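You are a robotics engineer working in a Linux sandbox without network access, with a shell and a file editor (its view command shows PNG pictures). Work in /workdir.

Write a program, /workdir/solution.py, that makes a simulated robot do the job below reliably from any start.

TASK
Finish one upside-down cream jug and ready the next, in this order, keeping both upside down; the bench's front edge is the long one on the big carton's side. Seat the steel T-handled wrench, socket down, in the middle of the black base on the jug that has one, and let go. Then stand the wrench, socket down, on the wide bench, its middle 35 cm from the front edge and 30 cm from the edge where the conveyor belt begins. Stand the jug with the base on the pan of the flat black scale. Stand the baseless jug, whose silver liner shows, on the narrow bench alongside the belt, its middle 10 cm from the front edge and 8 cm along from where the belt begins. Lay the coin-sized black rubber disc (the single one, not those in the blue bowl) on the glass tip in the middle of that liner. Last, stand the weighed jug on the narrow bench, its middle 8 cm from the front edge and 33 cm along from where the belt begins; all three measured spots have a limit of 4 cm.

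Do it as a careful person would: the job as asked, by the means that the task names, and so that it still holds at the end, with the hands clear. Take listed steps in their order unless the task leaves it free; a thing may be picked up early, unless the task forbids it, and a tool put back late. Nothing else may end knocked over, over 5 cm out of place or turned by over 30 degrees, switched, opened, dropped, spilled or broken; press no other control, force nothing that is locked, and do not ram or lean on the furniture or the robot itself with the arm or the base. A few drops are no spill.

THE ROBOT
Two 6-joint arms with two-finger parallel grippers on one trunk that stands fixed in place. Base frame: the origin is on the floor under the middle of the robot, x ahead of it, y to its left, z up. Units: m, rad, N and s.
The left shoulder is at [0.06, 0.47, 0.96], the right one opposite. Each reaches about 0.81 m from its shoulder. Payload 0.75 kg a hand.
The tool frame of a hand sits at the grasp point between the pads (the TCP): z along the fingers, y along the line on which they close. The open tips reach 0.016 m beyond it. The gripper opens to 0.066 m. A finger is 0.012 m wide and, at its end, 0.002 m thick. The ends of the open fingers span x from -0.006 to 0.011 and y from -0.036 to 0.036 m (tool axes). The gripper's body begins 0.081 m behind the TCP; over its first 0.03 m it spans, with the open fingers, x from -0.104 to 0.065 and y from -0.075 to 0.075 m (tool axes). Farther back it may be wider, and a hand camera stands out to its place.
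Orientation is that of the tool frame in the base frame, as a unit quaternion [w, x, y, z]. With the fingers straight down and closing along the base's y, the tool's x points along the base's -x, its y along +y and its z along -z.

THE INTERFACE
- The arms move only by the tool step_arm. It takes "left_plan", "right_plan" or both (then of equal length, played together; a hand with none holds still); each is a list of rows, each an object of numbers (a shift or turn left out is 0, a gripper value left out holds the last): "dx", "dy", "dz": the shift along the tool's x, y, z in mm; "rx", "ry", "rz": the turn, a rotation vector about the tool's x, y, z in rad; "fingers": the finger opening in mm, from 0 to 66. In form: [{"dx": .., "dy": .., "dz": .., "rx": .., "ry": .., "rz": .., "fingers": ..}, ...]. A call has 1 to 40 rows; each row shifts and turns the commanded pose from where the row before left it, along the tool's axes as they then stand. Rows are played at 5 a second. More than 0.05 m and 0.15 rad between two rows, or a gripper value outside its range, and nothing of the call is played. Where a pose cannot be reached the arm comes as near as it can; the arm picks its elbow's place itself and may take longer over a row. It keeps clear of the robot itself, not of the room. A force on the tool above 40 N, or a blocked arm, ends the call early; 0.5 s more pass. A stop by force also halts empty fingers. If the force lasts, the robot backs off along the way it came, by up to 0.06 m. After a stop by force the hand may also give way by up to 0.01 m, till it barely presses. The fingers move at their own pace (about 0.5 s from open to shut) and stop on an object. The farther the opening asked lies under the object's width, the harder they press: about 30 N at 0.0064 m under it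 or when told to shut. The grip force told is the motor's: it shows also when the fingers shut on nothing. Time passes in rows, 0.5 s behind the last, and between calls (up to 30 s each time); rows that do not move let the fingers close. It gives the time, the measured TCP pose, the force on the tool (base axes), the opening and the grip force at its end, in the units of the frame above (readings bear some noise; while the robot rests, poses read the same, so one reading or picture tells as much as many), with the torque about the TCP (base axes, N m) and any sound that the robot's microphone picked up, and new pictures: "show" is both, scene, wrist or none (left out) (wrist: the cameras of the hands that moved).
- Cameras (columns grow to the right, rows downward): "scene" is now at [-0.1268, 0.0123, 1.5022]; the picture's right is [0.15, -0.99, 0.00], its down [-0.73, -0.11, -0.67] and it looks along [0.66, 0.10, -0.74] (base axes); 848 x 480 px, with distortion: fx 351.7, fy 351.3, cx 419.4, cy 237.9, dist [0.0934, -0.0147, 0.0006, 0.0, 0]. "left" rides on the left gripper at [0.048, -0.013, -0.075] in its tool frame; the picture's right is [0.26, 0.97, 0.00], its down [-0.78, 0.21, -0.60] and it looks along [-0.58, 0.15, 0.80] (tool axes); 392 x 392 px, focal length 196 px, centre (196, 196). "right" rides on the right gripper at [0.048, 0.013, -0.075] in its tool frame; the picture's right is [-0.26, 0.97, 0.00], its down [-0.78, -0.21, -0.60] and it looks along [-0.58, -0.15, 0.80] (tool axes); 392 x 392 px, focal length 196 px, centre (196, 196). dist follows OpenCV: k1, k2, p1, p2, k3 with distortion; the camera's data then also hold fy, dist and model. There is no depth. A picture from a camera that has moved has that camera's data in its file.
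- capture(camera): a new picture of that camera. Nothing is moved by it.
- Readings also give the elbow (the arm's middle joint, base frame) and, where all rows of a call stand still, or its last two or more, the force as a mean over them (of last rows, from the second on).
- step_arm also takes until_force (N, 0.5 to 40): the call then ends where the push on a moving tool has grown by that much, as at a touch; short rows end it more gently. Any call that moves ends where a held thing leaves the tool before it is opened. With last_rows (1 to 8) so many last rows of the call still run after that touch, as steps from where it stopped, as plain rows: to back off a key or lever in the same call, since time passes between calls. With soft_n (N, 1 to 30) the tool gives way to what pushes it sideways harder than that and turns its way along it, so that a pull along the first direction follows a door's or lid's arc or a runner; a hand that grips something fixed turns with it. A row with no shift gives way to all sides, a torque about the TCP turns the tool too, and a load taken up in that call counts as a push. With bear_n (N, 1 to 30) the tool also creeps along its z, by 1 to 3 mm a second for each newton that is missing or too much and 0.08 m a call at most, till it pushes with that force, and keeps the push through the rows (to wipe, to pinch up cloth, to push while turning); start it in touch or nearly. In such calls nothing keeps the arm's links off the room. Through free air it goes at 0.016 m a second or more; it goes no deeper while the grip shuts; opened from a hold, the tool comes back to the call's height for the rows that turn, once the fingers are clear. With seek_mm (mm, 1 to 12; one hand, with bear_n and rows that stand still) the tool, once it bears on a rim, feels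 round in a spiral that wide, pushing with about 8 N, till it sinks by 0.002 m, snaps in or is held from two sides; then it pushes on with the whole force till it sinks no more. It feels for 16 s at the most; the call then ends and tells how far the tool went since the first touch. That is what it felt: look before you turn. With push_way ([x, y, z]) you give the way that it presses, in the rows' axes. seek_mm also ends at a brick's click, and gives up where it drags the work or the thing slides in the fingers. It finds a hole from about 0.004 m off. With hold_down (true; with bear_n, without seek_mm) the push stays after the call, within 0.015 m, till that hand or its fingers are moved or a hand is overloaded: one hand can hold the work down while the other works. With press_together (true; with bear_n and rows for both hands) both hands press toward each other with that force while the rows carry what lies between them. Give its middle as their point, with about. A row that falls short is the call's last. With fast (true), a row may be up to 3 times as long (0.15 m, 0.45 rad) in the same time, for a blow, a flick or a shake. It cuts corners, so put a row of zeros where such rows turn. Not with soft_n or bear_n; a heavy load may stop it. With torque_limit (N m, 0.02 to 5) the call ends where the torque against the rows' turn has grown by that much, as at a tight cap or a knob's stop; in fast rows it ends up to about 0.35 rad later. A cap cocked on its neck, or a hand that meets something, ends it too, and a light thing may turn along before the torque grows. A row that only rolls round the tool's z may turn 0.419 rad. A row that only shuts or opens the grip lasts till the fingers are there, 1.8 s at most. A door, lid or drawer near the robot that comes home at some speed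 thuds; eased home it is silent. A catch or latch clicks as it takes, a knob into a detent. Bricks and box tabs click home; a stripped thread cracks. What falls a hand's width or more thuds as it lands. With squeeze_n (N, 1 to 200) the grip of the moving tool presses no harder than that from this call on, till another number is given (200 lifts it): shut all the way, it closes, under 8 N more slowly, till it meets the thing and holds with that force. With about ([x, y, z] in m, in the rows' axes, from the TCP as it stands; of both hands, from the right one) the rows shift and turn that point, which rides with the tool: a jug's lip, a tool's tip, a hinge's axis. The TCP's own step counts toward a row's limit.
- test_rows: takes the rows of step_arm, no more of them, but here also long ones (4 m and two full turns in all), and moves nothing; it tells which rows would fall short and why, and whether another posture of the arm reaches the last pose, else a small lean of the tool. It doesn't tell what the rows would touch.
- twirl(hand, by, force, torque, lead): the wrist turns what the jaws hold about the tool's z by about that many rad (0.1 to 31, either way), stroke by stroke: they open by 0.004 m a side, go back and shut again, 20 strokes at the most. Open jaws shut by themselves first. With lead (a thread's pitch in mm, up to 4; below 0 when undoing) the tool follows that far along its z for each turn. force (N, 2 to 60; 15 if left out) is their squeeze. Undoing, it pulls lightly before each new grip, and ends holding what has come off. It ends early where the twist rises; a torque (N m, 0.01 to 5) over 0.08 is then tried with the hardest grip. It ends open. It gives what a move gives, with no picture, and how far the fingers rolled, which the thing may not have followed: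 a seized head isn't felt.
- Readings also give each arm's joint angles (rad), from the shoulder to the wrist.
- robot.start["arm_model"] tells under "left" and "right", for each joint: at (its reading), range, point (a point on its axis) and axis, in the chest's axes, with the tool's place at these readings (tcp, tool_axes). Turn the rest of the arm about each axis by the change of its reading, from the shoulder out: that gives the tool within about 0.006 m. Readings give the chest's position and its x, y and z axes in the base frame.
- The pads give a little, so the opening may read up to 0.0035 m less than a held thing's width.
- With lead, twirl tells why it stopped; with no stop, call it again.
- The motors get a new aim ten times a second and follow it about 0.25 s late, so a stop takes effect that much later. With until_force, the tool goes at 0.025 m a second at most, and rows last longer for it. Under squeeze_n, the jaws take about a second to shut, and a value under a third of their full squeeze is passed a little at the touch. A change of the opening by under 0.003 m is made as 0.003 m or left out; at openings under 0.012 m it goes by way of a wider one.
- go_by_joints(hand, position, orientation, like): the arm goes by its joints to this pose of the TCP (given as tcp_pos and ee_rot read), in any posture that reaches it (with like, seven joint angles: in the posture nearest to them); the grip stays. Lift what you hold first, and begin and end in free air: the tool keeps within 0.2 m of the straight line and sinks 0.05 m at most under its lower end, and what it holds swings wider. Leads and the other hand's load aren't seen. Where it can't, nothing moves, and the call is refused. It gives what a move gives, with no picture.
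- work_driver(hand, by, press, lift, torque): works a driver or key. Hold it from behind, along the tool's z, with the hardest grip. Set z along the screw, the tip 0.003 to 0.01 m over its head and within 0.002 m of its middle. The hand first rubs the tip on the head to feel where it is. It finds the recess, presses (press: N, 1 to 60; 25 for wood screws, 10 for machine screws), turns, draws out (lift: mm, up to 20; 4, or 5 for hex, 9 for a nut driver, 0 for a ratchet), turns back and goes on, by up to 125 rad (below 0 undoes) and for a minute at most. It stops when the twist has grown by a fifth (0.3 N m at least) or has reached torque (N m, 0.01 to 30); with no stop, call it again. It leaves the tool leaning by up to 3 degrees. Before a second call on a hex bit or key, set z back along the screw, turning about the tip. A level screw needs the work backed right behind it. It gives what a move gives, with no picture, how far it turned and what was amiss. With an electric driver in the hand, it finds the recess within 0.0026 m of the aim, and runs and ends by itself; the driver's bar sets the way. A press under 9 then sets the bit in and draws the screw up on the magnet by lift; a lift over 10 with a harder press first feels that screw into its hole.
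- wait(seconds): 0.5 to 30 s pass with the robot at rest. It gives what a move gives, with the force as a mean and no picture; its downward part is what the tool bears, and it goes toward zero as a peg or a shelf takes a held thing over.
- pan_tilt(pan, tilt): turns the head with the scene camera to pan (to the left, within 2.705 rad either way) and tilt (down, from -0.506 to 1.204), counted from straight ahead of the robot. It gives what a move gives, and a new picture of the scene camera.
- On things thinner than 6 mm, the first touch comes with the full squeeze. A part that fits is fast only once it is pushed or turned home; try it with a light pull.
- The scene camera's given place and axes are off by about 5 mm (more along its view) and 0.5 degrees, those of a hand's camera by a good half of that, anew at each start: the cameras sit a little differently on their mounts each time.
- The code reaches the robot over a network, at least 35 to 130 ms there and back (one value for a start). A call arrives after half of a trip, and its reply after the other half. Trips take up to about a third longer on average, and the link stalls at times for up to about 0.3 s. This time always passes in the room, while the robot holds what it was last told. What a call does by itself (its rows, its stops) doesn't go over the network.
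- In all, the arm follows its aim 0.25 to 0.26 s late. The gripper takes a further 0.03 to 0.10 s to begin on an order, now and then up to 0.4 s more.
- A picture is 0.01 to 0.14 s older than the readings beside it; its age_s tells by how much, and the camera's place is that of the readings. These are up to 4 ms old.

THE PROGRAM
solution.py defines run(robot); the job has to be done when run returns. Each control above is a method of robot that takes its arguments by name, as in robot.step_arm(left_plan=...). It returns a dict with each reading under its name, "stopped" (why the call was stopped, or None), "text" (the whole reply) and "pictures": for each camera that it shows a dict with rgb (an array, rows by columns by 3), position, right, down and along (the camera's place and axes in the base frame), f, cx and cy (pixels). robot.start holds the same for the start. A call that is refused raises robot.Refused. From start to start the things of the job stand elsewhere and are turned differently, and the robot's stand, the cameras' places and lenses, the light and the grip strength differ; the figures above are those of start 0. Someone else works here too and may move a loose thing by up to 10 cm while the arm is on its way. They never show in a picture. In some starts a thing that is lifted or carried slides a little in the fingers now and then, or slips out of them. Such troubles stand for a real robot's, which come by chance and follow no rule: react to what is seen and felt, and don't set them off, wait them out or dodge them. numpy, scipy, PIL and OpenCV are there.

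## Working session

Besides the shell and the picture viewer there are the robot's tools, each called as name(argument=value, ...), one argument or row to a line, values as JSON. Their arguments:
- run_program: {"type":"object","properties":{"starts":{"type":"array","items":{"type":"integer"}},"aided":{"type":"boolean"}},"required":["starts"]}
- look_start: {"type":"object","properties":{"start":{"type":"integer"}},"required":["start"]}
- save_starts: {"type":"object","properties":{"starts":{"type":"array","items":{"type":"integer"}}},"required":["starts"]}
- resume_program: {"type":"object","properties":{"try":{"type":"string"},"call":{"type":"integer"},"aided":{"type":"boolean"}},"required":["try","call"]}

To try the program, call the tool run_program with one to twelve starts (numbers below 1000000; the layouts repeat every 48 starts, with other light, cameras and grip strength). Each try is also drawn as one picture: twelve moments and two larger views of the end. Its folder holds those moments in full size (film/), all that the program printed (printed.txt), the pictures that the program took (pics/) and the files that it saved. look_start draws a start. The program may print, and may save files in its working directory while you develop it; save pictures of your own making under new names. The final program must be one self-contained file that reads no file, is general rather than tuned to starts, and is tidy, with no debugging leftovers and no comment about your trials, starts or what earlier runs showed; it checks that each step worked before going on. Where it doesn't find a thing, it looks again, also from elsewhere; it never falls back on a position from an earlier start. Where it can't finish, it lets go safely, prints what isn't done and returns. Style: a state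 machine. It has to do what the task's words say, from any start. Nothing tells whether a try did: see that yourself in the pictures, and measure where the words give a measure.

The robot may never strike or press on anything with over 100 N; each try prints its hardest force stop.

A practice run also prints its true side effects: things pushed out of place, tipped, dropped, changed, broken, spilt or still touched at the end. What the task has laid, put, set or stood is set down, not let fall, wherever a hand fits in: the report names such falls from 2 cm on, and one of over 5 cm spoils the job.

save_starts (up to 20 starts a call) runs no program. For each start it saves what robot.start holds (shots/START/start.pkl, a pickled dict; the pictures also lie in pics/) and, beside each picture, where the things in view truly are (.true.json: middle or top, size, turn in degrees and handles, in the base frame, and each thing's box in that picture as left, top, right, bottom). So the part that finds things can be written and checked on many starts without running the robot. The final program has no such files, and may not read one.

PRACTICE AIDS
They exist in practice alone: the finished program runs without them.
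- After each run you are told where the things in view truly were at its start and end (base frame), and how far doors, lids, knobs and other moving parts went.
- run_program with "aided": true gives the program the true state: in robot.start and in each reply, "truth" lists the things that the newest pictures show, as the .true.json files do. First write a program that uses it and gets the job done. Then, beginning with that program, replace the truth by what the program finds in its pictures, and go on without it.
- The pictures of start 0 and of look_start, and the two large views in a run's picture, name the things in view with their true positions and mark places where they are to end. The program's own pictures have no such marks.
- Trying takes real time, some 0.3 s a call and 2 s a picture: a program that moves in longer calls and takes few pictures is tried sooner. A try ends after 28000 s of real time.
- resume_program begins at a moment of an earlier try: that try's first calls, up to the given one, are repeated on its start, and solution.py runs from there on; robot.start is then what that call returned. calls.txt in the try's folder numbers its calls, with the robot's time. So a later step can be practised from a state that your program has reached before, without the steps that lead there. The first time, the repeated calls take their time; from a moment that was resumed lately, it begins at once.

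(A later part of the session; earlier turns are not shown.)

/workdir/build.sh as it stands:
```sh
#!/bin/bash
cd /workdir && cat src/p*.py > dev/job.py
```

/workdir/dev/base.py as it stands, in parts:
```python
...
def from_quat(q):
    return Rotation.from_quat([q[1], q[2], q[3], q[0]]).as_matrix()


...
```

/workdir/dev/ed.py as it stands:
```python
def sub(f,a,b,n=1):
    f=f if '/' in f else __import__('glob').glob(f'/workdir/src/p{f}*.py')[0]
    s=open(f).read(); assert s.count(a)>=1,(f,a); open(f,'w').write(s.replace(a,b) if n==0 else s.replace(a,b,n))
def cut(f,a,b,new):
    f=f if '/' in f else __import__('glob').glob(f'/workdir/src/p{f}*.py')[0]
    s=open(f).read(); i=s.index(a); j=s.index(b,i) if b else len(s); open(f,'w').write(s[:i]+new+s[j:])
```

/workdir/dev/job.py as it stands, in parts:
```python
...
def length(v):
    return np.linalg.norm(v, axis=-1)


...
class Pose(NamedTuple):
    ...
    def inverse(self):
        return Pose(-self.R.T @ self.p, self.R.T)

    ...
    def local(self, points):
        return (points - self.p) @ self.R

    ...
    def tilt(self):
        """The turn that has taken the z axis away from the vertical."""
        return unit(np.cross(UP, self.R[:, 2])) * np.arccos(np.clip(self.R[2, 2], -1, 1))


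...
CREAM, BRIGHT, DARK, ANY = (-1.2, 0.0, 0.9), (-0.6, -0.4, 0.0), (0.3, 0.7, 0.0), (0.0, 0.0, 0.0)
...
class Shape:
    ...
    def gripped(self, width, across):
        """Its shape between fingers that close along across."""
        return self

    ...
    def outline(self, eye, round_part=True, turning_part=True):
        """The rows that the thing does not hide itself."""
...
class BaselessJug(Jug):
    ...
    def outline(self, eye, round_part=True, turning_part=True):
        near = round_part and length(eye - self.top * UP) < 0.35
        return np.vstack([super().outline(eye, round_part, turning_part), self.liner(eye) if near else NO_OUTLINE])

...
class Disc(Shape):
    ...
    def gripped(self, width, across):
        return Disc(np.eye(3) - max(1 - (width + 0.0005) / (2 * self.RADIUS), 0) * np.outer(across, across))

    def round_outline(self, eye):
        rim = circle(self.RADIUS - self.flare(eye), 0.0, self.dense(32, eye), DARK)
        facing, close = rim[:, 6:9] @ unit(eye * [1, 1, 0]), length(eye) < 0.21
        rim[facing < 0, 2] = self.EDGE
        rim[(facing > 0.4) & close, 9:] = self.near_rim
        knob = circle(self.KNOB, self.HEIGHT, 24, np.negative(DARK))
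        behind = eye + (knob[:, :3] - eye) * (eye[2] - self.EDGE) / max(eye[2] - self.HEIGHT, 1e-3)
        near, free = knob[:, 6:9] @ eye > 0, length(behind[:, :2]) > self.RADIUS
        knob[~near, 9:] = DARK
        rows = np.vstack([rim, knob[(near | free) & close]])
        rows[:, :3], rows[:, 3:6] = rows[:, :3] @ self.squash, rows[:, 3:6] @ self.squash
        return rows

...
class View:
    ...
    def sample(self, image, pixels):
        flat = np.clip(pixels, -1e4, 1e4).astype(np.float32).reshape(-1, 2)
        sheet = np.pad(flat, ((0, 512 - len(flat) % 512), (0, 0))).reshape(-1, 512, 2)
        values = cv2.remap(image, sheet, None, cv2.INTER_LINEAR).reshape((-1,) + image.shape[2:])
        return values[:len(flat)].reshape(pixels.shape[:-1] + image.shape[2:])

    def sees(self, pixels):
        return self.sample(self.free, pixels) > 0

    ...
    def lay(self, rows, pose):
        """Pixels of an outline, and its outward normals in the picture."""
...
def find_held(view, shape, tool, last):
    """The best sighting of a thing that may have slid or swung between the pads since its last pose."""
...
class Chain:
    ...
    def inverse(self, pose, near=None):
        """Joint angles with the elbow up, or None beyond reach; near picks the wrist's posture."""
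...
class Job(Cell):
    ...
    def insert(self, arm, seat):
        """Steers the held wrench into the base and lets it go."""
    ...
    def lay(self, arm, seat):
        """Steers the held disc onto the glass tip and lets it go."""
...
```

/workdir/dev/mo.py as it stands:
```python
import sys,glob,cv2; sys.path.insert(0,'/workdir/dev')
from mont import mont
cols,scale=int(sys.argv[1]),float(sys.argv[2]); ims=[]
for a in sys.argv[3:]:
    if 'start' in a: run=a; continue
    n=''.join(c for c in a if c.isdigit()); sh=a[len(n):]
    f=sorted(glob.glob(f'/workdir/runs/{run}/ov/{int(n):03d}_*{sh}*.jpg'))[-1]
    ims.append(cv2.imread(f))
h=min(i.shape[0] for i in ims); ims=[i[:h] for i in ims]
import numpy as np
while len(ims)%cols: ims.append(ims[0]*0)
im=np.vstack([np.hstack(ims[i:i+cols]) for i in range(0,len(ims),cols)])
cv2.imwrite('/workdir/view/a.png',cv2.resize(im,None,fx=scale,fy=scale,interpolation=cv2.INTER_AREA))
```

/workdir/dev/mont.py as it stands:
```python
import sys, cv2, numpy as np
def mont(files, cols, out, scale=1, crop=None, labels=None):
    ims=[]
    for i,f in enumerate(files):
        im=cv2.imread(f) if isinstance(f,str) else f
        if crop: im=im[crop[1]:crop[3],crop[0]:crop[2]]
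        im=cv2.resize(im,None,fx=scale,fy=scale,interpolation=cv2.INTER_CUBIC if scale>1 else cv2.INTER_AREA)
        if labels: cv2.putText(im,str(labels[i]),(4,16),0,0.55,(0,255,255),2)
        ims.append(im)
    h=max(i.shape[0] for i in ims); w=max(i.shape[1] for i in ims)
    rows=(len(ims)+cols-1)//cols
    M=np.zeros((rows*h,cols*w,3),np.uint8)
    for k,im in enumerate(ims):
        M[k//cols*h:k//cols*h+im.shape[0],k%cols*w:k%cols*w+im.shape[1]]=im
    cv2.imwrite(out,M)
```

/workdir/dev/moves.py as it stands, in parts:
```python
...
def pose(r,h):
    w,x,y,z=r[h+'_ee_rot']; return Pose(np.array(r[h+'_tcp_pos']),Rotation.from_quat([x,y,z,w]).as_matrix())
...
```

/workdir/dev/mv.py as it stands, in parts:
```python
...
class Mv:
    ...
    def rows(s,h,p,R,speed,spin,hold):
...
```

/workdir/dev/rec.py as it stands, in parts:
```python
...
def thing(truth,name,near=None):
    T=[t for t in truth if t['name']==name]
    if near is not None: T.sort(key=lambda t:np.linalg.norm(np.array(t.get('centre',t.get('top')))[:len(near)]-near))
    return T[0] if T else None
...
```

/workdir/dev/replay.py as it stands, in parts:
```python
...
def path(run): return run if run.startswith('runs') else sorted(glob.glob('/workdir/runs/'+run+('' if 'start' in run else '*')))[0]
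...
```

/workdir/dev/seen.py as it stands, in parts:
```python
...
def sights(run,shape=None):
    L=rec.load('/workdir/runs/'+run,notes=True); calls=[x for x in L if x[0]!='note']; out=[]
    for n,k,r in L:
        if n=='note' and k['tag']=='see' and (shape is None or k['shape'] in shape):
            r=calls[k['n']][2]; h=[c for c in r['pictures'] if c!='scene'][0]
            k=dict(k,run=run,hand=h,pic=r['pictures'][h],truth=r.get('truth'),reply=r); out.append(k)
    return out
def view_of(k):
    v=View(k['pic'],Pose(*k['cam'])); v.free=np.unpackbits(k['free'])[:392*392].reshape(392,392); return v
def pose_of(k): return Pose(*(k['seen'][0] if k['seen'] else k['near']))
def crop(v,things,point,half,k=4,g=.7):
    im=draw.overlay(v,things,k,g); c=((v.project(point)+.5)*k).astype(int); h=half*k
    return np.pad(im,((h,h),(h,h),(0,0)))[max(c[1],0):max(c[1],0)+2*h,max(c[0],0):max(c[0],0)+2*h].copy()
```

```bash
cd /workdir; cat /tmp/crop.py; ./py /tmp/crop.py 4 034_start10 209 211 213 216 231 236 240 ; cp view/a.png view/b.png; ./py dev/mo.py 3 0.6 034_start10 211Disc 213Disc 216Disc
```

```text
import sys; sys.path.insert(0,'/workdir/dev')
import rec, cv2, numpy as np
ims=[]
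for a in sys.argv[2:]:
    if 'start' in a: L=rec.load('/workdir/runs/'+a); continue
    P=L[int(a)][2]['pictures']; im=[v for k,v in P.items() if k!='scene'][0]['rgb']
    ims.append(cv2.resize(im[120:300,110:310,::-1],None,fx=2.6,fy=2.6,interpolation=cv2.INTER_CUBIC))
c=int(sys.argv[1])
while len(ims)%c: ims.append(ims[0]*0)
cv2.imwrite('/workdir/view/a.png',np.vstack([np.hstack(ims[i:i+c]) for i in range(0,len(ims),c)]))
```

View /workdir/view/b.png

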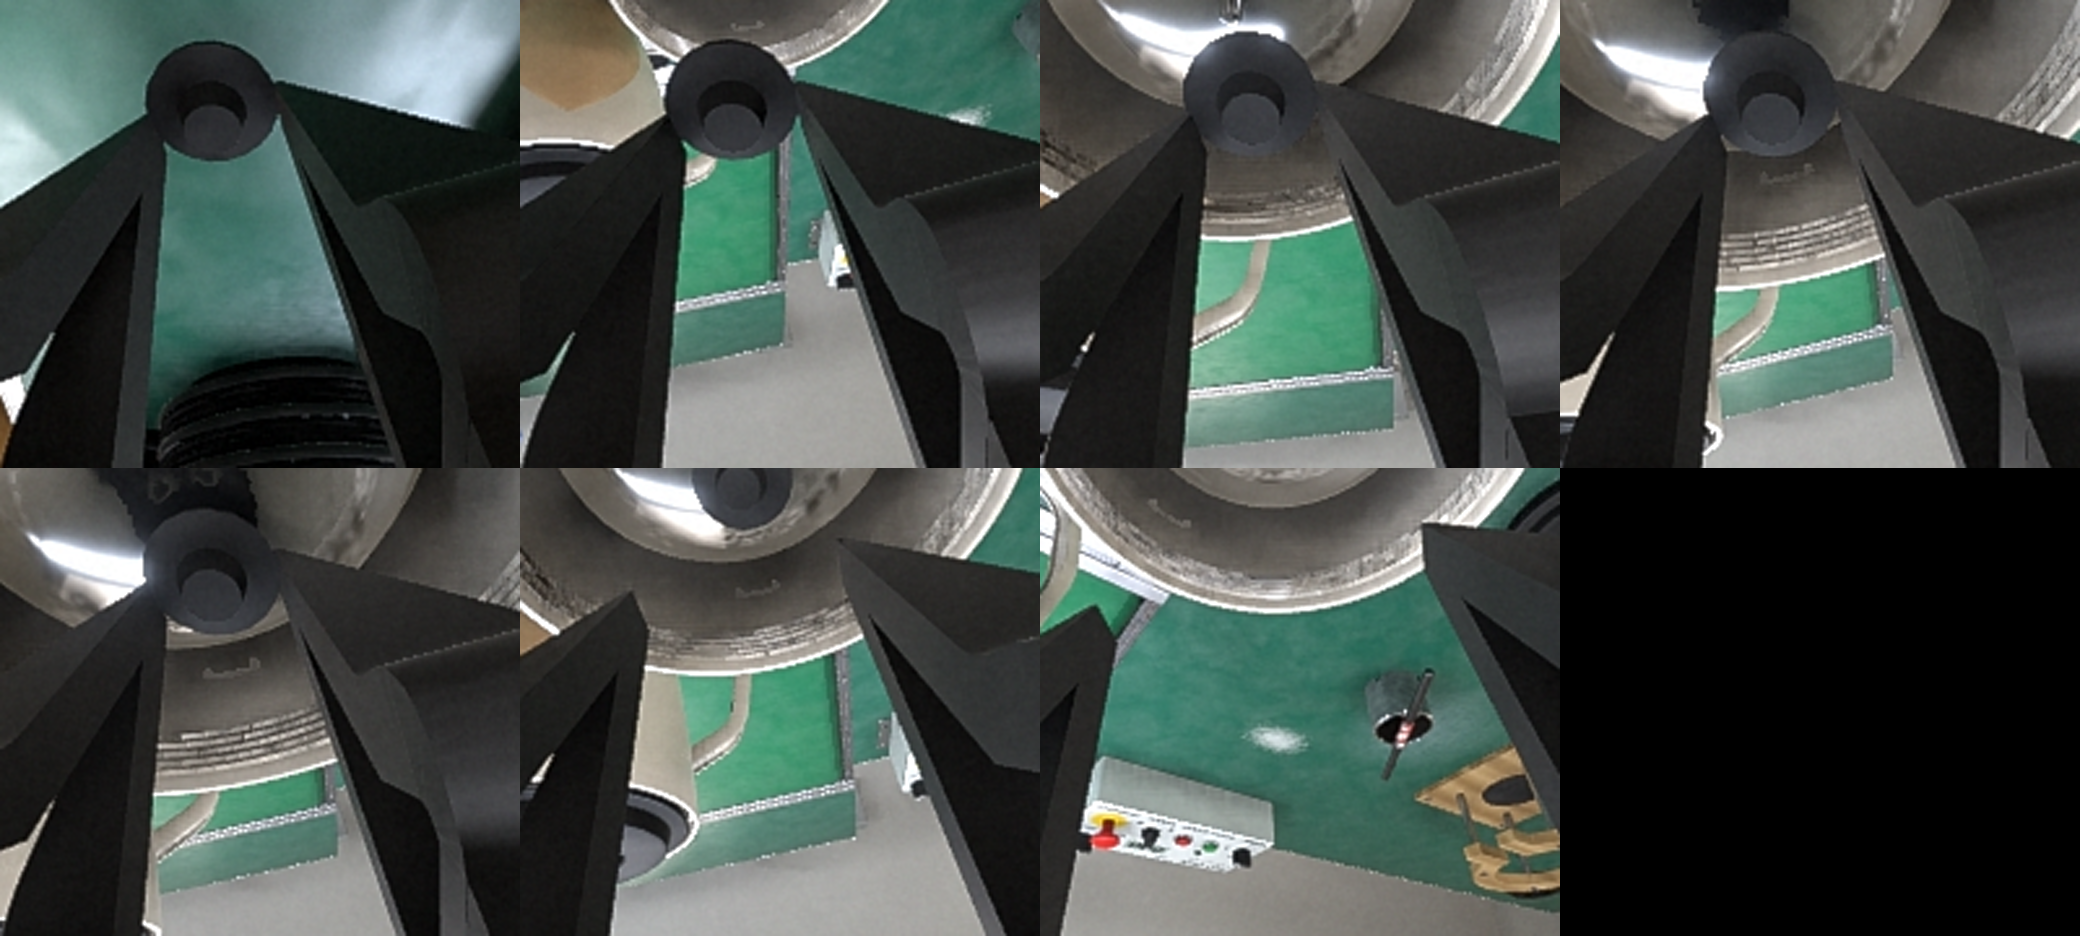

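```bash
cd /workdir; cat /tmp/hd.py; cat dev/seen.py | head -40; cat dev/draw.py
```

```text
import sys,time; sys.path.insert(0,'/workdir/dev')
from seen import *
ims=[]
for run in sys.argv[1:]:
    first=None; prev=None
    for k in sights(run,['Disc']):
        if k['how']!='held': first=None; continue
        v=view_of(k); r=k['reply']; h=k['hand']; q=r[h+'_ee_rot']; Rm=Rotation.from_quat(np.roll(q,-1)).as_matrix()
        tool=Pose(np.array(r[h+'_tcp_pos']),Rm); d=rec.thing(k['truth'],'rubber tip guard'); t=rec.thing(k['truth'],'glass tip of the liner')
        if not d: continue
        if first is None:
            if d['centre'][2]>.9: continue
            first=v.pose.inverse()@pose_of(k)
        last=v.pose@first; sh=Disc().gripped(r[h+'_gripper_width'],last.R.T@Rm[:,1])
        if not (t and d['centre'][2]-t['top'][2]<.0125): continue
        sh=sh.in_seat()
        t0=time.time(); s=find_held(v,sh,tool,last)
        m=(np.array(d['centre'])-t['top'])*1000 if t else 0
        print(run,k['n'],f"old {k['seen'][1]:.2f} new {s.share:.2f}/{s.count} tilt {np.degrees(length(s.pose.tilt())):.0f} true {d['tilt']} d {(s.pose.p-last.p)*1000} at {m}")
        if s.share<1.7 or abs(np.degrees(length(s.pose.tilt()))-d['tilt'])>7: ims.append(crop(v,[(sh,s.pose)],s.pose.p,40,3)); cv2.putText(ims[-1],str(k['n']),(3,15),0,.5,(0,255,255))
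if ims:
    ims=ims[:18]
    while len(ims)%6: ims.append(ims[0]*0)
    cv2.imwrite('/workdir/view/a.png',np.vstack([np.hstack(ims[i:i+6]) for i in range(0,len(ims),6)]))
import sys,glob; sys.path.insert(0,'/workdir/dev')
from job import *; import rec, draw; from mont import mont
np.set_printoptions(linewidth=200,suppress=True,precision=1)
def sights(run,shape=None):
    L=rec.load('/workdir/runs/'+run,notes=True); calls=[x for x in L if x[0]!='note']; out=[]
    for n,k,r in L:
        if n=='note' and k['tag']=='see' and (shape is None or k['shape'] in shape):
            r=calls[k['n']][2]; h=[c for c in r['pictures'] if c!='scene'][0]
            k=dict(k,run=run,hand=h,pic=r['pictures'][h],truth=r.get('truth'),reply=r); out.append(k)
    return out
def view_of(k):
    v=View(k['pic'],Pose(*k['cam'])); v.free=np.unpackbits(k['free'])[:392*392].reshape(392,392); return v
def pose_of(k): return Pose(*(k['seen'][0] if k['seen'] else k['near']))
def crop(v,things,point,half,k=4,g=.7):
    im=draw.overlay(v,things,k,g); c=((v.project(point)+.5)*k).astype(int); h=half*k
    return np.pad(im,((h,h),(h,h),(0,0)))[max(c[1],0):max(c[1],0)+2*h,max(c[0],0):max(c[0],0)+2*h].copy()
from job import *
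def overlay(view,things,s=2,g=.7,crop=None):
    im=np.uint8(255*(view.rgb[...,::-1]/255.)**g); im=np.where(view.free[...,None]>0,im,(im*.6+[70,0,0]).astype(np.uint8))
    im=cv2.resize(im,None,fx=s,fy=s,interpolation=cv2.INTER_CUBIC)
    for shape,pose in things:
        rows=shape.outline(pose.local(view.pose.p)); px,n=view.lay(rows,pose); off,tr=view.edges(px,n,rows[:,9:],1.5)
        for u,o,t,v in zip(px,off,tr,view.sees(px)):
            if v: cv2.circle(im,tuple(np.int32((u+.5)*s*8-4)),12,(0,200,0) if t>.5 and abs(o)<.9 else (0,0,255),-1,cv2.LINE_AA,3)
    if crop is not None: im=im[int(crop[1]*s):int(crop[3]*s),int(crop[0]*s):int(crop[2]*s)]
    return np.ascontiguousarray(im)
```

```bash
cd /workdir; cat > /tmp/h2.py <<'E'
import sys,time; sys.path.insert(0,'/workdir/dev')
from seen import *
ims=[]
for k in sights('034_start10',['Disc']):
    if k['how']!='held' or k['n'] not in (211,213,216): continue
    v=view_of(k); r=k['reply']; h=k['hand']; q=r[h+'_ee_rot']; Rm=Rotation.from_quat(np.roll(q,-1)).as_matrix()
    last=Pose(*k['near']); sh=Disc().gripped(r[h+'_gripper_width'],last.R.T@Rm[:,1])
    ims.append(crop(v,[(sh,last)],last.p,36,6)); ims.append(crop(v,[(sh,pose_of(k))],last.p,36,6)); print(k['n'],r[h+'_gripper_width'],rec.thing(k['truth'],'rubber tip guard'))
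cv2.imwrite('/workdir/view/a.png',np.vstack([np.hstack(ims[0::2]),np.hstack(ims[1::2])]))
E
./py /tmp/h2.py
```

```text
211 0.0246 {'name': 'rubber tip guard', 'centre': [0.296, -0.124, 1.116], 'size': [0.029, 0.029, 0.008], 'yaw': -6.0, 'tilt': 10, 'foot_top_z': [1.109, 1.122]}
213 0.0245 {'name': 'rubber tip guard', 'centre': [0.339, -0.079, 0.989], 'size': [0.029, 0.029, 0.008], 'yaw': -12.0, 'tilt': 3, 'foot_top_z': [0.984, 0.994]}
216 0.0245 {'name': 'rubber tip guard', 'centre': [0.34, -0.085, 0.963], 'size': [0.029, 0.029, 0.008], 'yaw': -13.0, 'tilt': 11, 'foot_top_z': [0.956, 0.971]}
```

View /workdir/view/a.png

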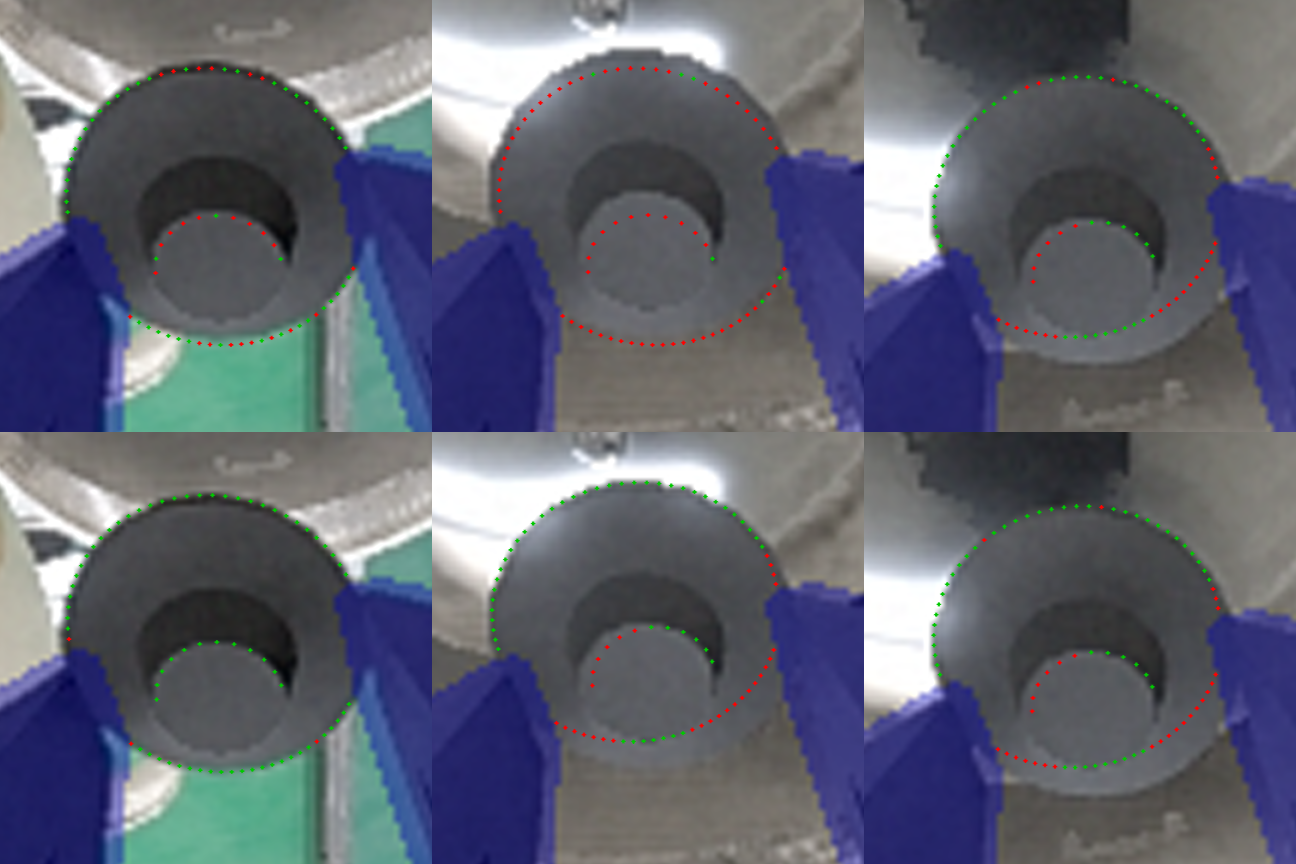

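```bash
cd /workdir; sed -n 1,66p src/p1*.py; cat > /tmp/h3.py <<'E'
import sys,time; sys.path.insert(0,'/workdir/dev')
from seen import *
np.set_printoptions(precision=2)
for run in sys.argv[1:]:
  first=None; c=0
  for k in sights(run,['Disc']):
    if k['how']!='held': first=None; c=0; continue
    v=view_of(k); r=k['reply']; h=k['hand']; q=r[h+'_ee_rot']; Rm=Rotation.from_quat(np.roll(q,-1)).as_matrix()
    d=rec.thing(k['truth'],'rubber tip guard'); P=pose_of(k)
    if not d or not .956<d['centre'][2]<1.0: continue
    c+=1
    if c>2: continue
    sh=Disc().gripped(r[h+'_gripper_width'],P.R.T@Rm[:,1]); rows=sh.outline(P.local(v.pose.p)); rows=rows[rows[:,2]<.003]
    px,n=v.lay(rows,P); ok=v.sees(px)
    out=v.sample(v.image,px+(2.5+4*(k['seen'][1]<.7))*n)-v.sample(v.image,px-2.5*n)
    print(run,k['n'],f"{k['seen'][1]:.2f}",'z',d['centre'][2],'far',np.median(out[ok&(n[:,1]>.6)],0),'near',np.median(out[ok&(n[:,1]<-.8)],0),'own',np.median(v.sample(v.image,px-2.5*n)[ok],0))
E
./py /tmp/h3.py $(ls runs | grep '^03[24]\|^028')
```

```text
# ---------------------------------------------------------------- the things' shapes
# An outline is a table of rows: point, tangent, outward direction, and how the logarithms of red,
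# green and blue change on the way out.

CREAM, BRIGHT, DARK, ANY = (-1.2, 0.0, 0.9), (-0.6, -0.4, 0.0), (0.3, 0.7, 0.0), (0.0, 0.0, 0.0)
ON_GREEN, LIT_CREAM = (-0.6, 1.0, 0.0), (-1.1, 0.0, 0.3)
NO_OUTLINE = np.zeros((0, 12))


def rows_of(points, tangents, outward, contrast):
    return np.hstack([np.broadcast_to(part, (len(points), np.shape(part)[-1]))
                      for part in (points, tangents, outward, contrast)])


def circle(radius, z, count, contrast):
    out = heading(np.linspace(0, 2 * np.pi, count, endpoint=False))
    return rows_of(radius * out + z * UP, np.cross(UP, out), out, contrast)


def segment(a, b, outward, count, contrast):
    return rows_of(np.linspace(a, b, count), unit(np.subtract(b, a)), outward, contrast)


def rectangle(middle, half_x, half_y, rounding, count, contrast):
    sides = [(s * AHEAD, half_x, LEFT * (half_y - rounding)) for s in (1, -1)]
    sides += [(s * LEFT, half_y, AHEAD * (half_x - rounding)) for s in (1, -1)]
    return np.vstack([segment(middle + out * half - span, middle + out * half + span, out, count, contrast)
                      for out, half, span in sides])


def flanks(z, radius, eye, contrast):
    """The two side lines of an upright body of revolution, as seen from the eye."""
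    slope = np.gradient(radius, z)
    cosine = (radius + slope * (eye[2] - z)) / length(eye[:2])
    keep = np.tile(np.abs(cosine) < 0.97, 2)
    half = np.arccos(np.clip(cosine, -1, 1))
    out = heading(bearing(eye) + np.r_[half, -half])
    points = np.tile(radius, 2)[:, None] * out + np.tile(z, 2)[:, None] * UP
    normal = out - np.tile(slope, 2)[:, None] * UP
    return rows_of(points, unit(np.cross(normal, eye - points)), normal, contrast)[keep]


def tube(path, half_width, half_depth, eye, contrast):
    """The two side lines of a bar whose path lies in the x-z plane; its width lies along y."""
    along = unit(np.gradient(path, axis=0))
    across, out = np.cross(along, LEFT), unit(np.cross(along, eye - path))
    wide, deep = half_width * out[:, 1:2], half_depth * (out * across).sum(1, keepdims=True)
    reach = (half_width * wide * LEFT + half_depth * deep * across) / np.hypot(wide, deep)
    return np.vstack([rows_of(path + s * reach, along, s * out, contrast) for s in (1, -1)])


def egg(middle, half_axes, eye, count, contrast):
    """The outline of an ellipsoid."""
    sight = (eye - middle) / half_axes
    first, angles = unit(np.cross(sight, [0.6, 0.8, 0.0])), np.linspace(0, 2 * np.pi, count, endpoint=False)[:, None]
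    out = np.cos(angles) * first + np.sin(angles) * np.cross(unit(sight), first)
    points = sight / (sight @ sight) + out * np.sqrt(max(1 - 1 / (sight @ sight), 0))
    return rows_of(middle + points * half_axes, unit(np.cross(sight, out) * half_axes), unit(points / half_axes), contrast)


def cylinder_gap(points, radius, low, high):
    side, end = length(points[..., :2]) - radius, np.maximum(points[..., 2] - high, low - points[..., 2])
    return np.where((side > 0) & (end > 0), np.hypot(side, end), np.maximum(side, end))

028_start12 235 0.86 z 0.988 far [1.23 1.21 1.17] near [1.   0.99 0.93] own [3.9  3.84 3.79]
028_start12 238 0.89 z 0.96 far [0.82 0.78 0.71] near [-0.1  -0.11 -0.16] own [3.94 3.89 3.85]
028_start2 187 0.89 z 0.991 far [1.18 1.16 1.12] near [0.97 0.92 0.84] own [3.8  3.78 3.79]
028_start2 190 0.86 z 0.959 far [0.8  0.74 0.66] near [-0.28 -0.28 -0.3 ] own [3.83 3.83 3.86]
028_start2 292 0.84 z 0.986 far [0.89 0.85 0.74] near [0.65 0.62 0.52] own [3.88 3.85 3.85]
028_start2 296 0.83 z 0.988 far [1.36 1.32 1.24] near [0.96 0.94 0.89] own [3.79 3.76 3.78]
028_start2 505 0.88 z 0.978 far [0.63 0.56 0.45] near [0.71 0.69 0.63] own [4.08 4.08 4.11]
028_start2 509 0.88 z 0.986 far [1.07 1.03 0.97] near [0.72 0.68 0.58] own [3.9  3.9  3.92]
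028_start2 757 0.82 z 0.976 far [0.89 0.86 0.81] near [0.58 0.56 0.47] own [3.93 3.9  3.91]
028_start2 761 0.79 z 0.987 far [1.28 1.26 1.2 ] near [0.69 0.67 0.59] own [3.83 3.81 3.82]
028_start6 199 0.86 z 0.988 far [1.22 1.2  1.18] near [0.57 0.53 0.43] own [3.78 3.71 3.68]
028_start6 202 0.82 z 0.958 far [1.03 0.97 0.85] near [-0.57 -0.55 -0.49] own [3.87 3.81 3.78]
028_start6 416 0.77 z 0.985 far [0.43 0.38 0.28] near [0.62 0.58 0.48] own [3.89 3.85 3.87]
028_start6 420 0.85 z 0.99 far [0.74 0.68 0.55] near [0.96 0.9  0.77] own [4.01 3.98 4.  ]
032_start0 208 0.91 z 0.992 far [1.29 1.22 1.09] near [1.21 1.14 1.01] own [3.72 3.7  3.74]
032_start0 211 0.82 z 0.96 far [0.92 0.82 0.69] near [-0.02 -0.02 -0.11] own [3.78 3.76 3.81]
032_start10 303 0.64 z 0.989 far [ 0.05 -0.01 -0.13] near [0.42 0.41 0.34] own [4.35 4.38 4.44]
032_start10 306 0.72 z 0.961 far [0.17 0.16 0.13] near [-0.56 -0.5  -0.46] own [4.29 4.31 4.38]
032_start10 384 0.85 z 0.988 far [0.79 0.75 0.67] near [0.26 0.24 0.16] own [3.94 3.96 3.99]
032_start10 387 0.82 z 0.961 far [1.25 1.21 1.14] near [-0.44 -0.43 -0.41] own [4.02 4.03 4.08]
032_start15 206 0.91 z 0.985 far [1.03 0.99 0.91] near [1.17 1.11 1.01] own [4.02 4.04 4.04]
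032_start15 209 0.95 z 0.959 far [0.67 0.61 0.51] near [-0.19 -0.21 -0.16] own [3.96 3.97 3.98]
032_start2 219 0.85 z 0.99 far [1.19 1.15 1.1 ] near [0.97 0.94 0.87] own [3.8  3.78 3.79]
032_start2 222 0.84 z 0.961 far [0.76 0.72 0.64] near [0.23 0.22 0.2 ] own [3.88 3.87 3.89]
032_start4 201 0.93 z 0.991 far [1.03 1.02 0.97] near [1.15 1.14 1.08] own [3.94 3.91 3.92]
032_start4 204 0.97 z 0.961 far [0.64 0.58 0.52] near [-0.17 -0.15 -0.14] own [4.   3.99 4.  ]
032_start5 216 0.83 z 0.991 far [1.   0.94 0.79] near [0.81 0.78 0.69] own [3.72 3.74 3.76]
032_start5 219 0.82 z 0.958 far [0.74 0.66 0.52] near [-0.34 -0.32 -0.29] own [3.78 3.81 3.86]
034_start1 233 0.88 z 0.988 far [1.25 1.22 1.15] near [1.33 1.29 1.23] own [3.98 3.92 3.91]
034_start1 236 0.91 z 0.959 far [1.01 0.96 0.86] near [-0.15 -0.17 -0.15] own [3.96 3.91 3.9 ]
034_start10 213 0.63 z 0.989 far [ 0.14  0.08 -0.03] near [0.47 0.47 0.45] own [4.26 4.29 4.35]
034_start10 216 0.65 z 0.963 far [-0.11 -0.17 -0.26] near [-0.53 -0.5  -0.47] own [4.23 4.25 4.32]
034_start12 182 0.93 z 0.986 far [0.93 0.94 0.94] near [1.16 1.14 1.09] own [3.84 3.8  3.79]
034_start12 185 0.94 z 0.96 far [0.71 0.64 0.58] near [0.43 0.4  0.36] own [3.83 3.81 3.81]
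034_start6 197 0.90 z 0.99 far [1.33 1.33 1.3 ] near [1.27 1.27 1.23] own [3.82 3.76 3.73]
034_start6 200 0.86 z 0.959 far [0.74 0.72 0.68] near [-0.45 -0.45 -0.42] own [3.94 3.89 3.86]
```

```bash
cd /workdir; cat > /tmp/h4.py <<'E'
import sys,time; sys.path.insert(0,'/workdir/dev')
from seen import *
import job
V=[DARK,(0.9,0.7,-1.1),(1.2,0.4,-1.1),(.8,.8,-.9),(1.5,0,-1.2),ANY]
class D2(Disc):
    def round_outline(s,eye):
        rows=Disc.round_outline(s,eye); m=(rows[:,2]<.003)&(rows[:,9:]==DARK).all(1); rows[m,9:]=s.c; return rows
T={}
for run in sys.argv[1:]:
  good=None
  for k in sights(run,['Disc']):
    if k['how']!='held': good=None; continue
    v=view_of(k); r=k['reply']; h=k['hand']; q=r[h+'_ee_rot']; Rm=Rotation.from_quat(np.roll(q,-1)).as_matrix(); tool=Pose(np.array(r[h+'_tcp_pos']),Rm)
    d=rec.thing(k['truth'],'rubber tip guard')
    if not d: continue
    z=d['centre'][2]; last=v.pose@good if good else Pose(*k['near'])
    if k['seen'][1]>.8: good=v.pose.inverse()@pose_of(k)
    if .9<z<.956: continue
    out=[]
    for c in V:
        sh=D2(Disc().gripped(r[h+'_gripper_width'],last.R.T@Rm[:,1]).squash); sh.c=c
        s=find_held(v,sh,tool,last); out.append((s.share,np.degrees(length(s.pose.tilt()))-d['tilt'],length(s.pose.p-last.p)*1000))
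    out=np.array(out); kind='bench' if z<.9 else 'liner' if z<1 else 'high'; T.setdefault(kind,[]).append(out)
    if np.abs(out[:,1]).max()>4 or out[:,0].min()<.6: print(run,k['n'],kind,' | '.join(f'{a:.2f} {b:.0f} {c:.1f}' for a,b,c in out))
np.set_printoptions(precision=2)
for kind,o in T.items(): o=np.array(o); print(kind,len(o),'share',o[...,0].mean(0),'min',o[...,0].min(0),'tilt rms',np.sqrt((o[...,1]**2).mean(0)))
E
./py /tmp/h4.py $(ls runs | grep '^03[24]\|^028')
```

```text
028_start2 313 liner 0.60 0 2.3 | 0.55 -2 2.5 | 0.58 1 2.2 | 0.58 1 2.2 | 0.58 1 2.1 | 0.63 1 2.2
028_start2 324 liner 0.59 -2 2.6 | 0.57 -2 2.5 | 0.56 -3 6.1 | 0.57 -2 2.6 | 0.55 -2 2.6 | 0.61 -1 2.5
028_start2 358 liner 0.50 -3 6.3 | 0.46 -4 3.1 | 0.46 -4 3.1 | 0.44 -3 6.2 | 0.48 -15 5.0 | 0.51 -3 6.3
028_start2 367 liner 0.54 -15 2.6 | 0.52 -4 4.5 | 0.53 -4 4.5 | 0.51 -15 2.6 | 0.49 -9 4.4 | 0.52 -15 2.6
028_start2 401 liner 0.50 1 3.2 | 0.48 1 3.1 | 0.45 1 3.1 | 0.51 1 3.2 | 0.47 -12 4.2 | 0.50 1 3.2
028_start2 406 liner 0.50 -11 4.5 | 0.47 -12 4.2 | 0.47 -11 4.5 | 0.52 -11 4.4 | 0.49 -10 4.4 | 0.50 -11 4.5
028_start2 430 high 0.44 -15 2.8 | 0.43 -15 2.9 | 0.42 -15 2.9 | 0.43 -15 2.9 | 0.38 -15 2.9 | 0.44 -15 2.9
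028_start2 432 liner 0.39 -15 2.8 | 0.39 -15 2.9 | 0.39 -15 2.9 | 0.40 -14 2.7 | 0.37 -14 2.7 | 0.37 -14 2.6
028_start2 435 liner 0.47 -15 3.0 | 0.44 -14 2.4 | 0.44 -14 2.4 | 0.46 -16 3.0 | 0.45 -15 2.8 | 0.49 -15 3.1
028_start2 461 liner 0.51 -17 4.4 | 0.49 -23 3.8 | 0.51 -23 3.8 | 0.51 -17 4.5 | 0.49 -23 3.9 | 0.50 -17 4.1
028_start6 515 high 0.56 -3 5.2 | 0.53 -3 5.1 | 0.54 -7 4.7 | 0.54 0 4.3 | 0.55 -8 4.0 | 0.61 -6 4.2
028_start6 529 high 0.56 2 5.0 | 0.56 2 5.0 | 0.56 2 5.0 | 0.56 2 5.0 | 0.62 5 5.2 | 0.58 2 5.0
028_start6 531 liner 0.69 -2 0.1 | 0.66 -2 0.2 | 0.72 4 2.4 | 0.66 -2 0.2 | 0.64 -2 0.6 | 0.67 -2 0.3
028_start6 534 liner 0.00 -3 0.0 | 0.00 -3 0.0 | 0.00 -3 0.0 | 0.00 -3 0.0 | 0.00 -3 0.0 | 0.00 -3 0.0
032_start10 306 liner 0.73 -9 1.1 | 0.70 -2 0.0 | 0.73 -2 0.0 | 0.70 -2 0.0 | 0.86 -1 0.9 | 0.90 -2 0.0
032_start10 382 high 0.84 -0 0.0 | 0.82 -0 0.0 | 0.82 0 1.0 | 0.82 -0 0.0 | 0.62 7 1.5 | 0.84 -0 0.0
032_start10 384 liner 0.85 4 0.7 | 0.81 -1 0.0 | 0.81 -1 0.0 | 0.79 -1 0.0 | 0.82 -1 0.0 | 0.79 -1 0.0
032_start4 197 bench 0.99 -0 0.6 | 0.99 -0 0.4 | 0.88 -0 0.4 | 0.99 -0 0.5 | 0.62 4 1.1 | 0.99 -0 0.5
032_start5 212 bench 0.78 -1 0.2 | 0.82 2 2.7 | 0.80 4 2.9 | 0.79 -1 0.4 | 0.49 -3 0.0 | 0.78 -1 0.3
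032_start5 214 high 0.84 -2 0.0 | 0.83 -2 0.0 | 0.82 -1 0.9 | 0.83 -2 0.0 | 0.57 -2 0.0 | 0.84 -2 0.0
034_start10 213 liner 0.63 7 3.0 | 0.82 -2 2.4 | 0.86 1 2.5 | 0.75 -2 2.7 | 0.84 -1 1.6 | 0.64 1 2.0
034_start10 216 liner 0.76 10 3.7 | 0.64 -2 3.6 | 0.69 5 1.3 | 0.65 -2 3.5 | 0.90 1 2.0 | 0.83 -0 1.6
034_start6 193 bench 0.86 -2 0.8 | 0.82 -2 0.9 | 0.82 -3 0.9 | 0.83 -2 0.8 | 0.53 -3 0.8 | 0.86 -2 0.8
bench 19 share [0.89 0.89 0.88 0.89 0.74 0.9 ] min [0.78 0.81 0.8  0.79 0.49 0.78] tilt rms [1.31 1.41 1.62 1.35 1.84 1.44]
high 21 share [0.83 0.82 0.8  0.83 0.69 0.84] min [0.44 0.43 0.42 0.43 0.38 0.44] tilt rms [3.81 3.8  4.01 3.73 4.5  3.93]
liner 98 share [0.81 0.81 0.82 0.81 0.82 0.81] min [0. 0. 0. 0. 0. 0.] tilt rms [3.91 3.61 3.65 3.64 4.1  3.59]
```

```bash
cd /workdir; cat /tmp/rs.py; PYTHONPATH=dev python3 - <<'E'
from ed import *
sub('1','''        rim[(facing > 0.4) & close, 9:] = self.near_rim
''','''        rim[(facing < -0.3) & close, 9:] = ANY
        rim[(facing > 0.4) & close, 9:] = self.near_rim
''')
E
./py /tmp/rs.py $(ls runs | grep '^03[234]\|^028') > /tmp/rs0.txt; ./build.sh; sed -i 's/^V=.*/V=[DARK,ANY]/' /tmp/h4.py; ./py /tmp/h4.py $(ls runs | grep '^03[24]'); ./py /tmp/rs.py $(ls runs | grep '^03[234]\|^028') > /tmp/rs1.txt; wc -l /tmp/rs0.txt; head -3 /tmp/rs0.txt
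```

```text
import sys,time; sys.path.insert(0,'/workdir/dev')
from seen import *
ims=[]
for run in sys.argv[1:]:
    for k in sights(run,['Disc']):
        if k['how']!='rest': continue
        v=view_of(k); seat=Pose(*k['near']); d=rec.thing(k['truth'],'rubber tip guard'); t=rec.thing(k['truth'],'glass tip of the liner')
        s=find_resting(v,Disc(),seat); m=(np.array(d['centre'])-t['top'])*1000-[0,0,4] if t and d else 0
        o=pose_of(k)
        print(run[4:],k['n'],f"old {k['seen'][1]:.2f} t{np.degrees(length(o.tilt())):.0f} {(o.p-seat.p)*1000} new {s.share:.2f}/{s.count} t{np.degrees(length(s.pose.tilt())):.0f} {(s.pose.put(.0036*UP)-seat.p)*1000-[0,0,3.6]} true t{d and d['tilt']} {m}")
        ims.append(crop(v,[(Disc().in_seat(),s.pose)],s.pose.p,40,3)); cv2.putText(ims[-1],str(k['n']),(3,15),0,.5,(0,255,255))
ims=ims[:24]
while len(ims)%6: ims.append(ims[0]*0)
cv2.imwrite('/workdir/view/a.png',np.vstack([np.hstack(ims[i:i+6]) for i in range(0,len(ims),6)]))
032_start10 384 liner 0.83 4 0.7 | 0.79 -1 0.0
bench 16 share [0.9 0.9] min [0.79 0.78] tilt rms [1.38 1.38]
high 11 share [0.91 0.91] min [0.84 0.84] tilt rms [2.03 2.03]
liner 31 share [0.87 0.87] min [0.64 0.64] tilt rms [1.42 1.12]
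56 /tmp/rs0.txt
start12 264 old 0.97 t2 [-0.1  0.8  1.8] new 0.96/72 t2 [0.2 1.5 0.8] true t0 [0. 0. 1.]
start2 249 old 0.77 t25 [-5.5  5.4  3.1] new 0.71/44 t25 [-7.6  4.7  4.7] true t26 [-7.  4.  5.]
start2 253 old 0.89 t26 [-5.7  5.4  6.1] new 0.81/55 t26 [-6.7  6.6  4.8] true t26 [-7.  4.  5.]
```

```bash
cd /workdir; paste -d'|' <(sed 's/ old.*new//' /tmp/rs0.txt | sed 's/ true.*//') <(sed 's/.*new//' /tmp/rs1.txt) | cut -c6-140
```

```text
12 264 0.96/72 t2 [0.2 1.5 0.8]| 0.96/72 t2 [0.2 1.5 0.8] true t0 [0. 0. 1.]
2 249 0.71/44 t25 [-7.6  4.7  4.7]| 0.71/44 t25 [-7.6  4.7  4.7] true t26 [-7.  4.  5.]
2 253 0.81/55 t26 [-6.7  6.6  4.8]| 0.81/55 t26 [-6.7  6.6  4.8] true t26 [-7.  4.  5.]
2 272 0.78/51 t25 [-3.8  7.1  4.8]| 0.77/50 t25 [-3.8  7.1  4.7] true t26 [-4.  6.  5.]
2 276 0.81/57 t25 [-1.8 10.1  4.3]| 0.81/55 t25 [-1.8 10.   4.4] true t26 [-4.  6.  5.]
2 485 0.75/54 t17 [ 16.3 -16.7  -1.9]| 0.73/54 t18 [ 16.2 -16.6  -1.6] true t15 [ 15. -17.  -2.]
2 489 0.82/53 t19 [ 16.9 -15.4  -1.2]| 0.83/54 t19 [ 16.9 -15.4  -1.1] true t15 [ 15. -17.  -2.]
2 713 0.80/60 t26 [8.  3.3 5.1]| 0.81/61 t26 [8.1 3.4 4.9] true t26 [8. 3. 5.]
2 717 0.82/55 t26 [7.9 5.4 4.5]| 0.82/54 t26 [7.6 5.4 4.8] true t26 [8. 3. 5.]
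2 736 0.75/48 t25 [10.3 -1.2  4.5]| 0.70/44 t25 [10.3 -1.3  4.6] true t25 [10. -1.  4.]
2 740 0.86/59 t25 [10.3  0.9  4.3]| 0.86/59 t25 [10.3  1.   4.2] true t25 [10. -1.  4.]
2 961 0.52/17 t26 [-6.6 14.3  3.3]| 0.52/17 t26 [-6.6 14.3  3.3] true t79 [-44. -56. 175.]
2 965 0.61/36 t6 [28.7 16.7  4.2]| 0.63/37 t6 [28.8 16.6  4.2] true t164 [ 48.  28. -20.]
2 988 0.56/44 t31 [33.9 16.3  1.2]| 0.56/44 t31 [34.  16.5  1.1] true t164 [ 48.  28. -20.]
2 992 0.54/38 t28 [-7.3  7.   6.8]| 0.57/36 t4 [27.8 14.1  3.5] true t164 [ 48.  28. -20.]
2 1025 0.48/36 t29 [-12.    4.    2.6]| 0.36/28 t25 [ 2.2 11.2  4.1] true t166 [ 50.  26. -20.]
2 1029 0.51/32 t5 [30.8  9.6  4.1]| 0.48/30 t5 [30.8  9.7  4.1] true t166 [ 50.  26. -20.]
6 396 0.79/64 t21 [1.2 2.9 4.8]| 0.79/64 t21 [1.2 2.9 4.9] true t22 [1. 2. 5.]
6 400 0.83/57 t23 [1.6 5.8 4.6]| 0.84/58 t22 [1.6 5.8 4.6] true t22 [1. 2. 5.]
0 237 0.78/56 t24 [-2.6  1.3  5.5]| 0.78/56 t24 [-2.6  1.3  5.4] true t24 [-3.  0.  6.]
0 241 0.77/51 t24 [-3.5  3.4  5.3]| 0.77/51 t24 [-3.5  3.4  5.4] true t24 [-3.  0.  6.]
0 268 0.67/49 t25 [-1.5  0.3  5.9]| 0.66/48 t25 [-1.6  0.2  5.9] true t24 [-3.  0.  6.]
0 272 0.74/51 t26 [0.9 4.5 6.2]| 0.72/50 t26 [0.8 4.5 6.3] true t24 [-3.  0.  6.]
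0 289 0.61/46 t25 [-1.8  0.5  6.1]| 0.59/44 t26 [-1.8  0.9  6.2] true t24 [-3.  1.  6.]
0 293 0.72/48 t26 [2.4 5.6 6.3]| 0.75/52 t25 [2.7 5.8 6.1] true t24 [-3.  1.  6.]
0 315 0.82/63 t0 [ 2.3 -0.   0.5]| 0.82/63 t1 [ 2.3 -0.   0.5] true t0 [0. 0. 1.]
10 405 0.95/70 t2 [0.1 0.7 0.5]| 0.95/70 t2 [0.1 0.7 0.5] true t0 [0. 0. 1.]
15 223 0.97/72 t1 [0.6 0.6 0.4]| 0.96/71 t1 [0.6 0.7 0.4] true t0 [0. 0. 1.]
2 269 0.96/69 t2 [-0.   0.6  0.5]| 0.96/69 t2 [0.  0.6 0.5] true t0 [0. 0. 1.]
4 224 0.97/72 t2 [0.4 0.3 0.6]| 0.97/72 t2 [0.4 0.3 0.5] true t0 [0. 0. 1.]
5 237 0.89/64 t0 [0.2 0.6 0.2]| 0.88/63 t0 [0.2 0.6 0.2] true t0 [-1.  0.  1.]
0 3 0.79/57 t24 [-2.9  1.1  5.6]| 0.79/57 t24 [-2.8  1.1  5.6] true t24 [-3.  0.  6.]
0 7 0.75/51 t24 [-2.7  3.3  5.5]| 0.75/51 t24 [-2.7  3.3  5.5] true t24 [-3.  0.  6.]
0 29 0.96/69 t1 [0.3 0.6 0.4]| 0.96/69 t1 [0.2 0.6 0.4] true t0 [ 0. -1.  1.]
0 59 0.92/66 t26 [ 6.7 -1.   5.3]| 0.91/68 t26 [ 6.5 -1.   5.5] true t25 [ 5. -2.  5.]
0 63 0.91/62 t25 [5.5 0.4 5.3]| 0.90/63 t26 [5.2 0.3 5.6] true t25 [ 5. -2.  5.]
0 80 0.94/67 t2 [-0.4  0.8  0.8]| 0.94/67 t2 [-0.4  0.8  0.8] true t0 [0. 1. 1.]
0 120 0.80/57 t27 [3.3 7.2 5.2]| 0.80/57 t27 [3.2 7.1 5.3] true t26 [3. 5. 5.]
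0 124 0.78/54 t27 [2.5 9.7 4.8]| 0.78/54 t27 [2.5 9.7 4.8] true t26 [3. 5. 5.]
0 147 0.91/69 t27 [-5.   8.5  4.9]| 0.91/69 t27 [-4.9  8.4  4.7] true t25 [-5.  8.  4.]
0 151 0.79/54 t25 [-5.   9.6  4.2]| 0.78/53 t25 [-5.   9.6  4.2] true t25 [-5.  8.  4.]
0 168 0.72/51 t27 [6.1 9.7 4.1]| 0.76/55 t27 [5.5 9.5 4.6] true t25 [5. 8. 4.]
0 172 0.74/50 t27 [2.6 9.8 5. ]| 0.76/52 t27 [2.6 9.8 4.9] true t25 [5. 8. 4.]
0 224 0.86/60 t27 [-4.  -2.7  5.9]| 0.87/61 t27 [-4.  -2.8  6. ] true t25 [-4. -3.  5.]
0 228 0.81/55 t27 [-5.  -2.7  5.8]| 0.79/54 t27 [-4.9 -2.7  5.8] true t25 [-4. -3.  5.]
0 251 0.92/67 t1 [ 0.9 -0.4  0.5]| 0.93/68 t1 [ 0.9 -0.4  0.4] true t0 [1. 0. 1.]
0 288 0.94/66 t24 [ 8.5 -6.2  4.2]| 0.94/66 t24 [ 8.6 -6.2  4.2] true t24 [ 8. -7.  4.]
0 292 0.92/60 t24 [ 8.4 -6.   4.1]| 0.92/60 t24 [ 8.5 -5.9  4. ] true t24 [ 8. -7.  4.]
0 309 0.99/70 t1 [-0.2  0.7  0.4]| 0.99/70 t1 [-0.2  0.6  0.4] true t0 [-1.  0.  1.]
1 253 0.99/71 t0 [-0.1 -0.1  0.1]| 0.99/71 t1 [-0.1 -0.1  0.2] true t0 [0. 0. 1.]
10 236 0.85/62 t25 [-1.8 -1.4  5.9]| 0.85/62 t25 [-1.8 -1.4  5.9] true t23 [-3. -1.  6.]
10 240 0.69/48 t4 [-2.4 -0.3  4.6]| 0.67/47 t4 [-2.4 -0.3  4.7] true t23 [-3. -1.  6.]
12 204 0.85/66 t22 [2.8 2.1 5. ]| 0.85/66 t23 [2.4 1.8 5.4] true t21 [2. 0. 5.]
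12 208 0.94/63 t22 [6.1 2.3 4.3]| 0.93/62 t22 [6.1 2.2 4.3] true t21 [2. 0. 5.]
12 225 0.95/70 t1 [-0.8  0.9  0.5]| 0.95/70 t1 [-0.8  0.9  0.5] true t0 [-1.  0.  0.]
6 219 0.93/69 t0 [-0.3  0.7  0.3]| 0.93/69 t0 [-0.3  0.8  0.1] true t0 [0. 0. 1.]
```

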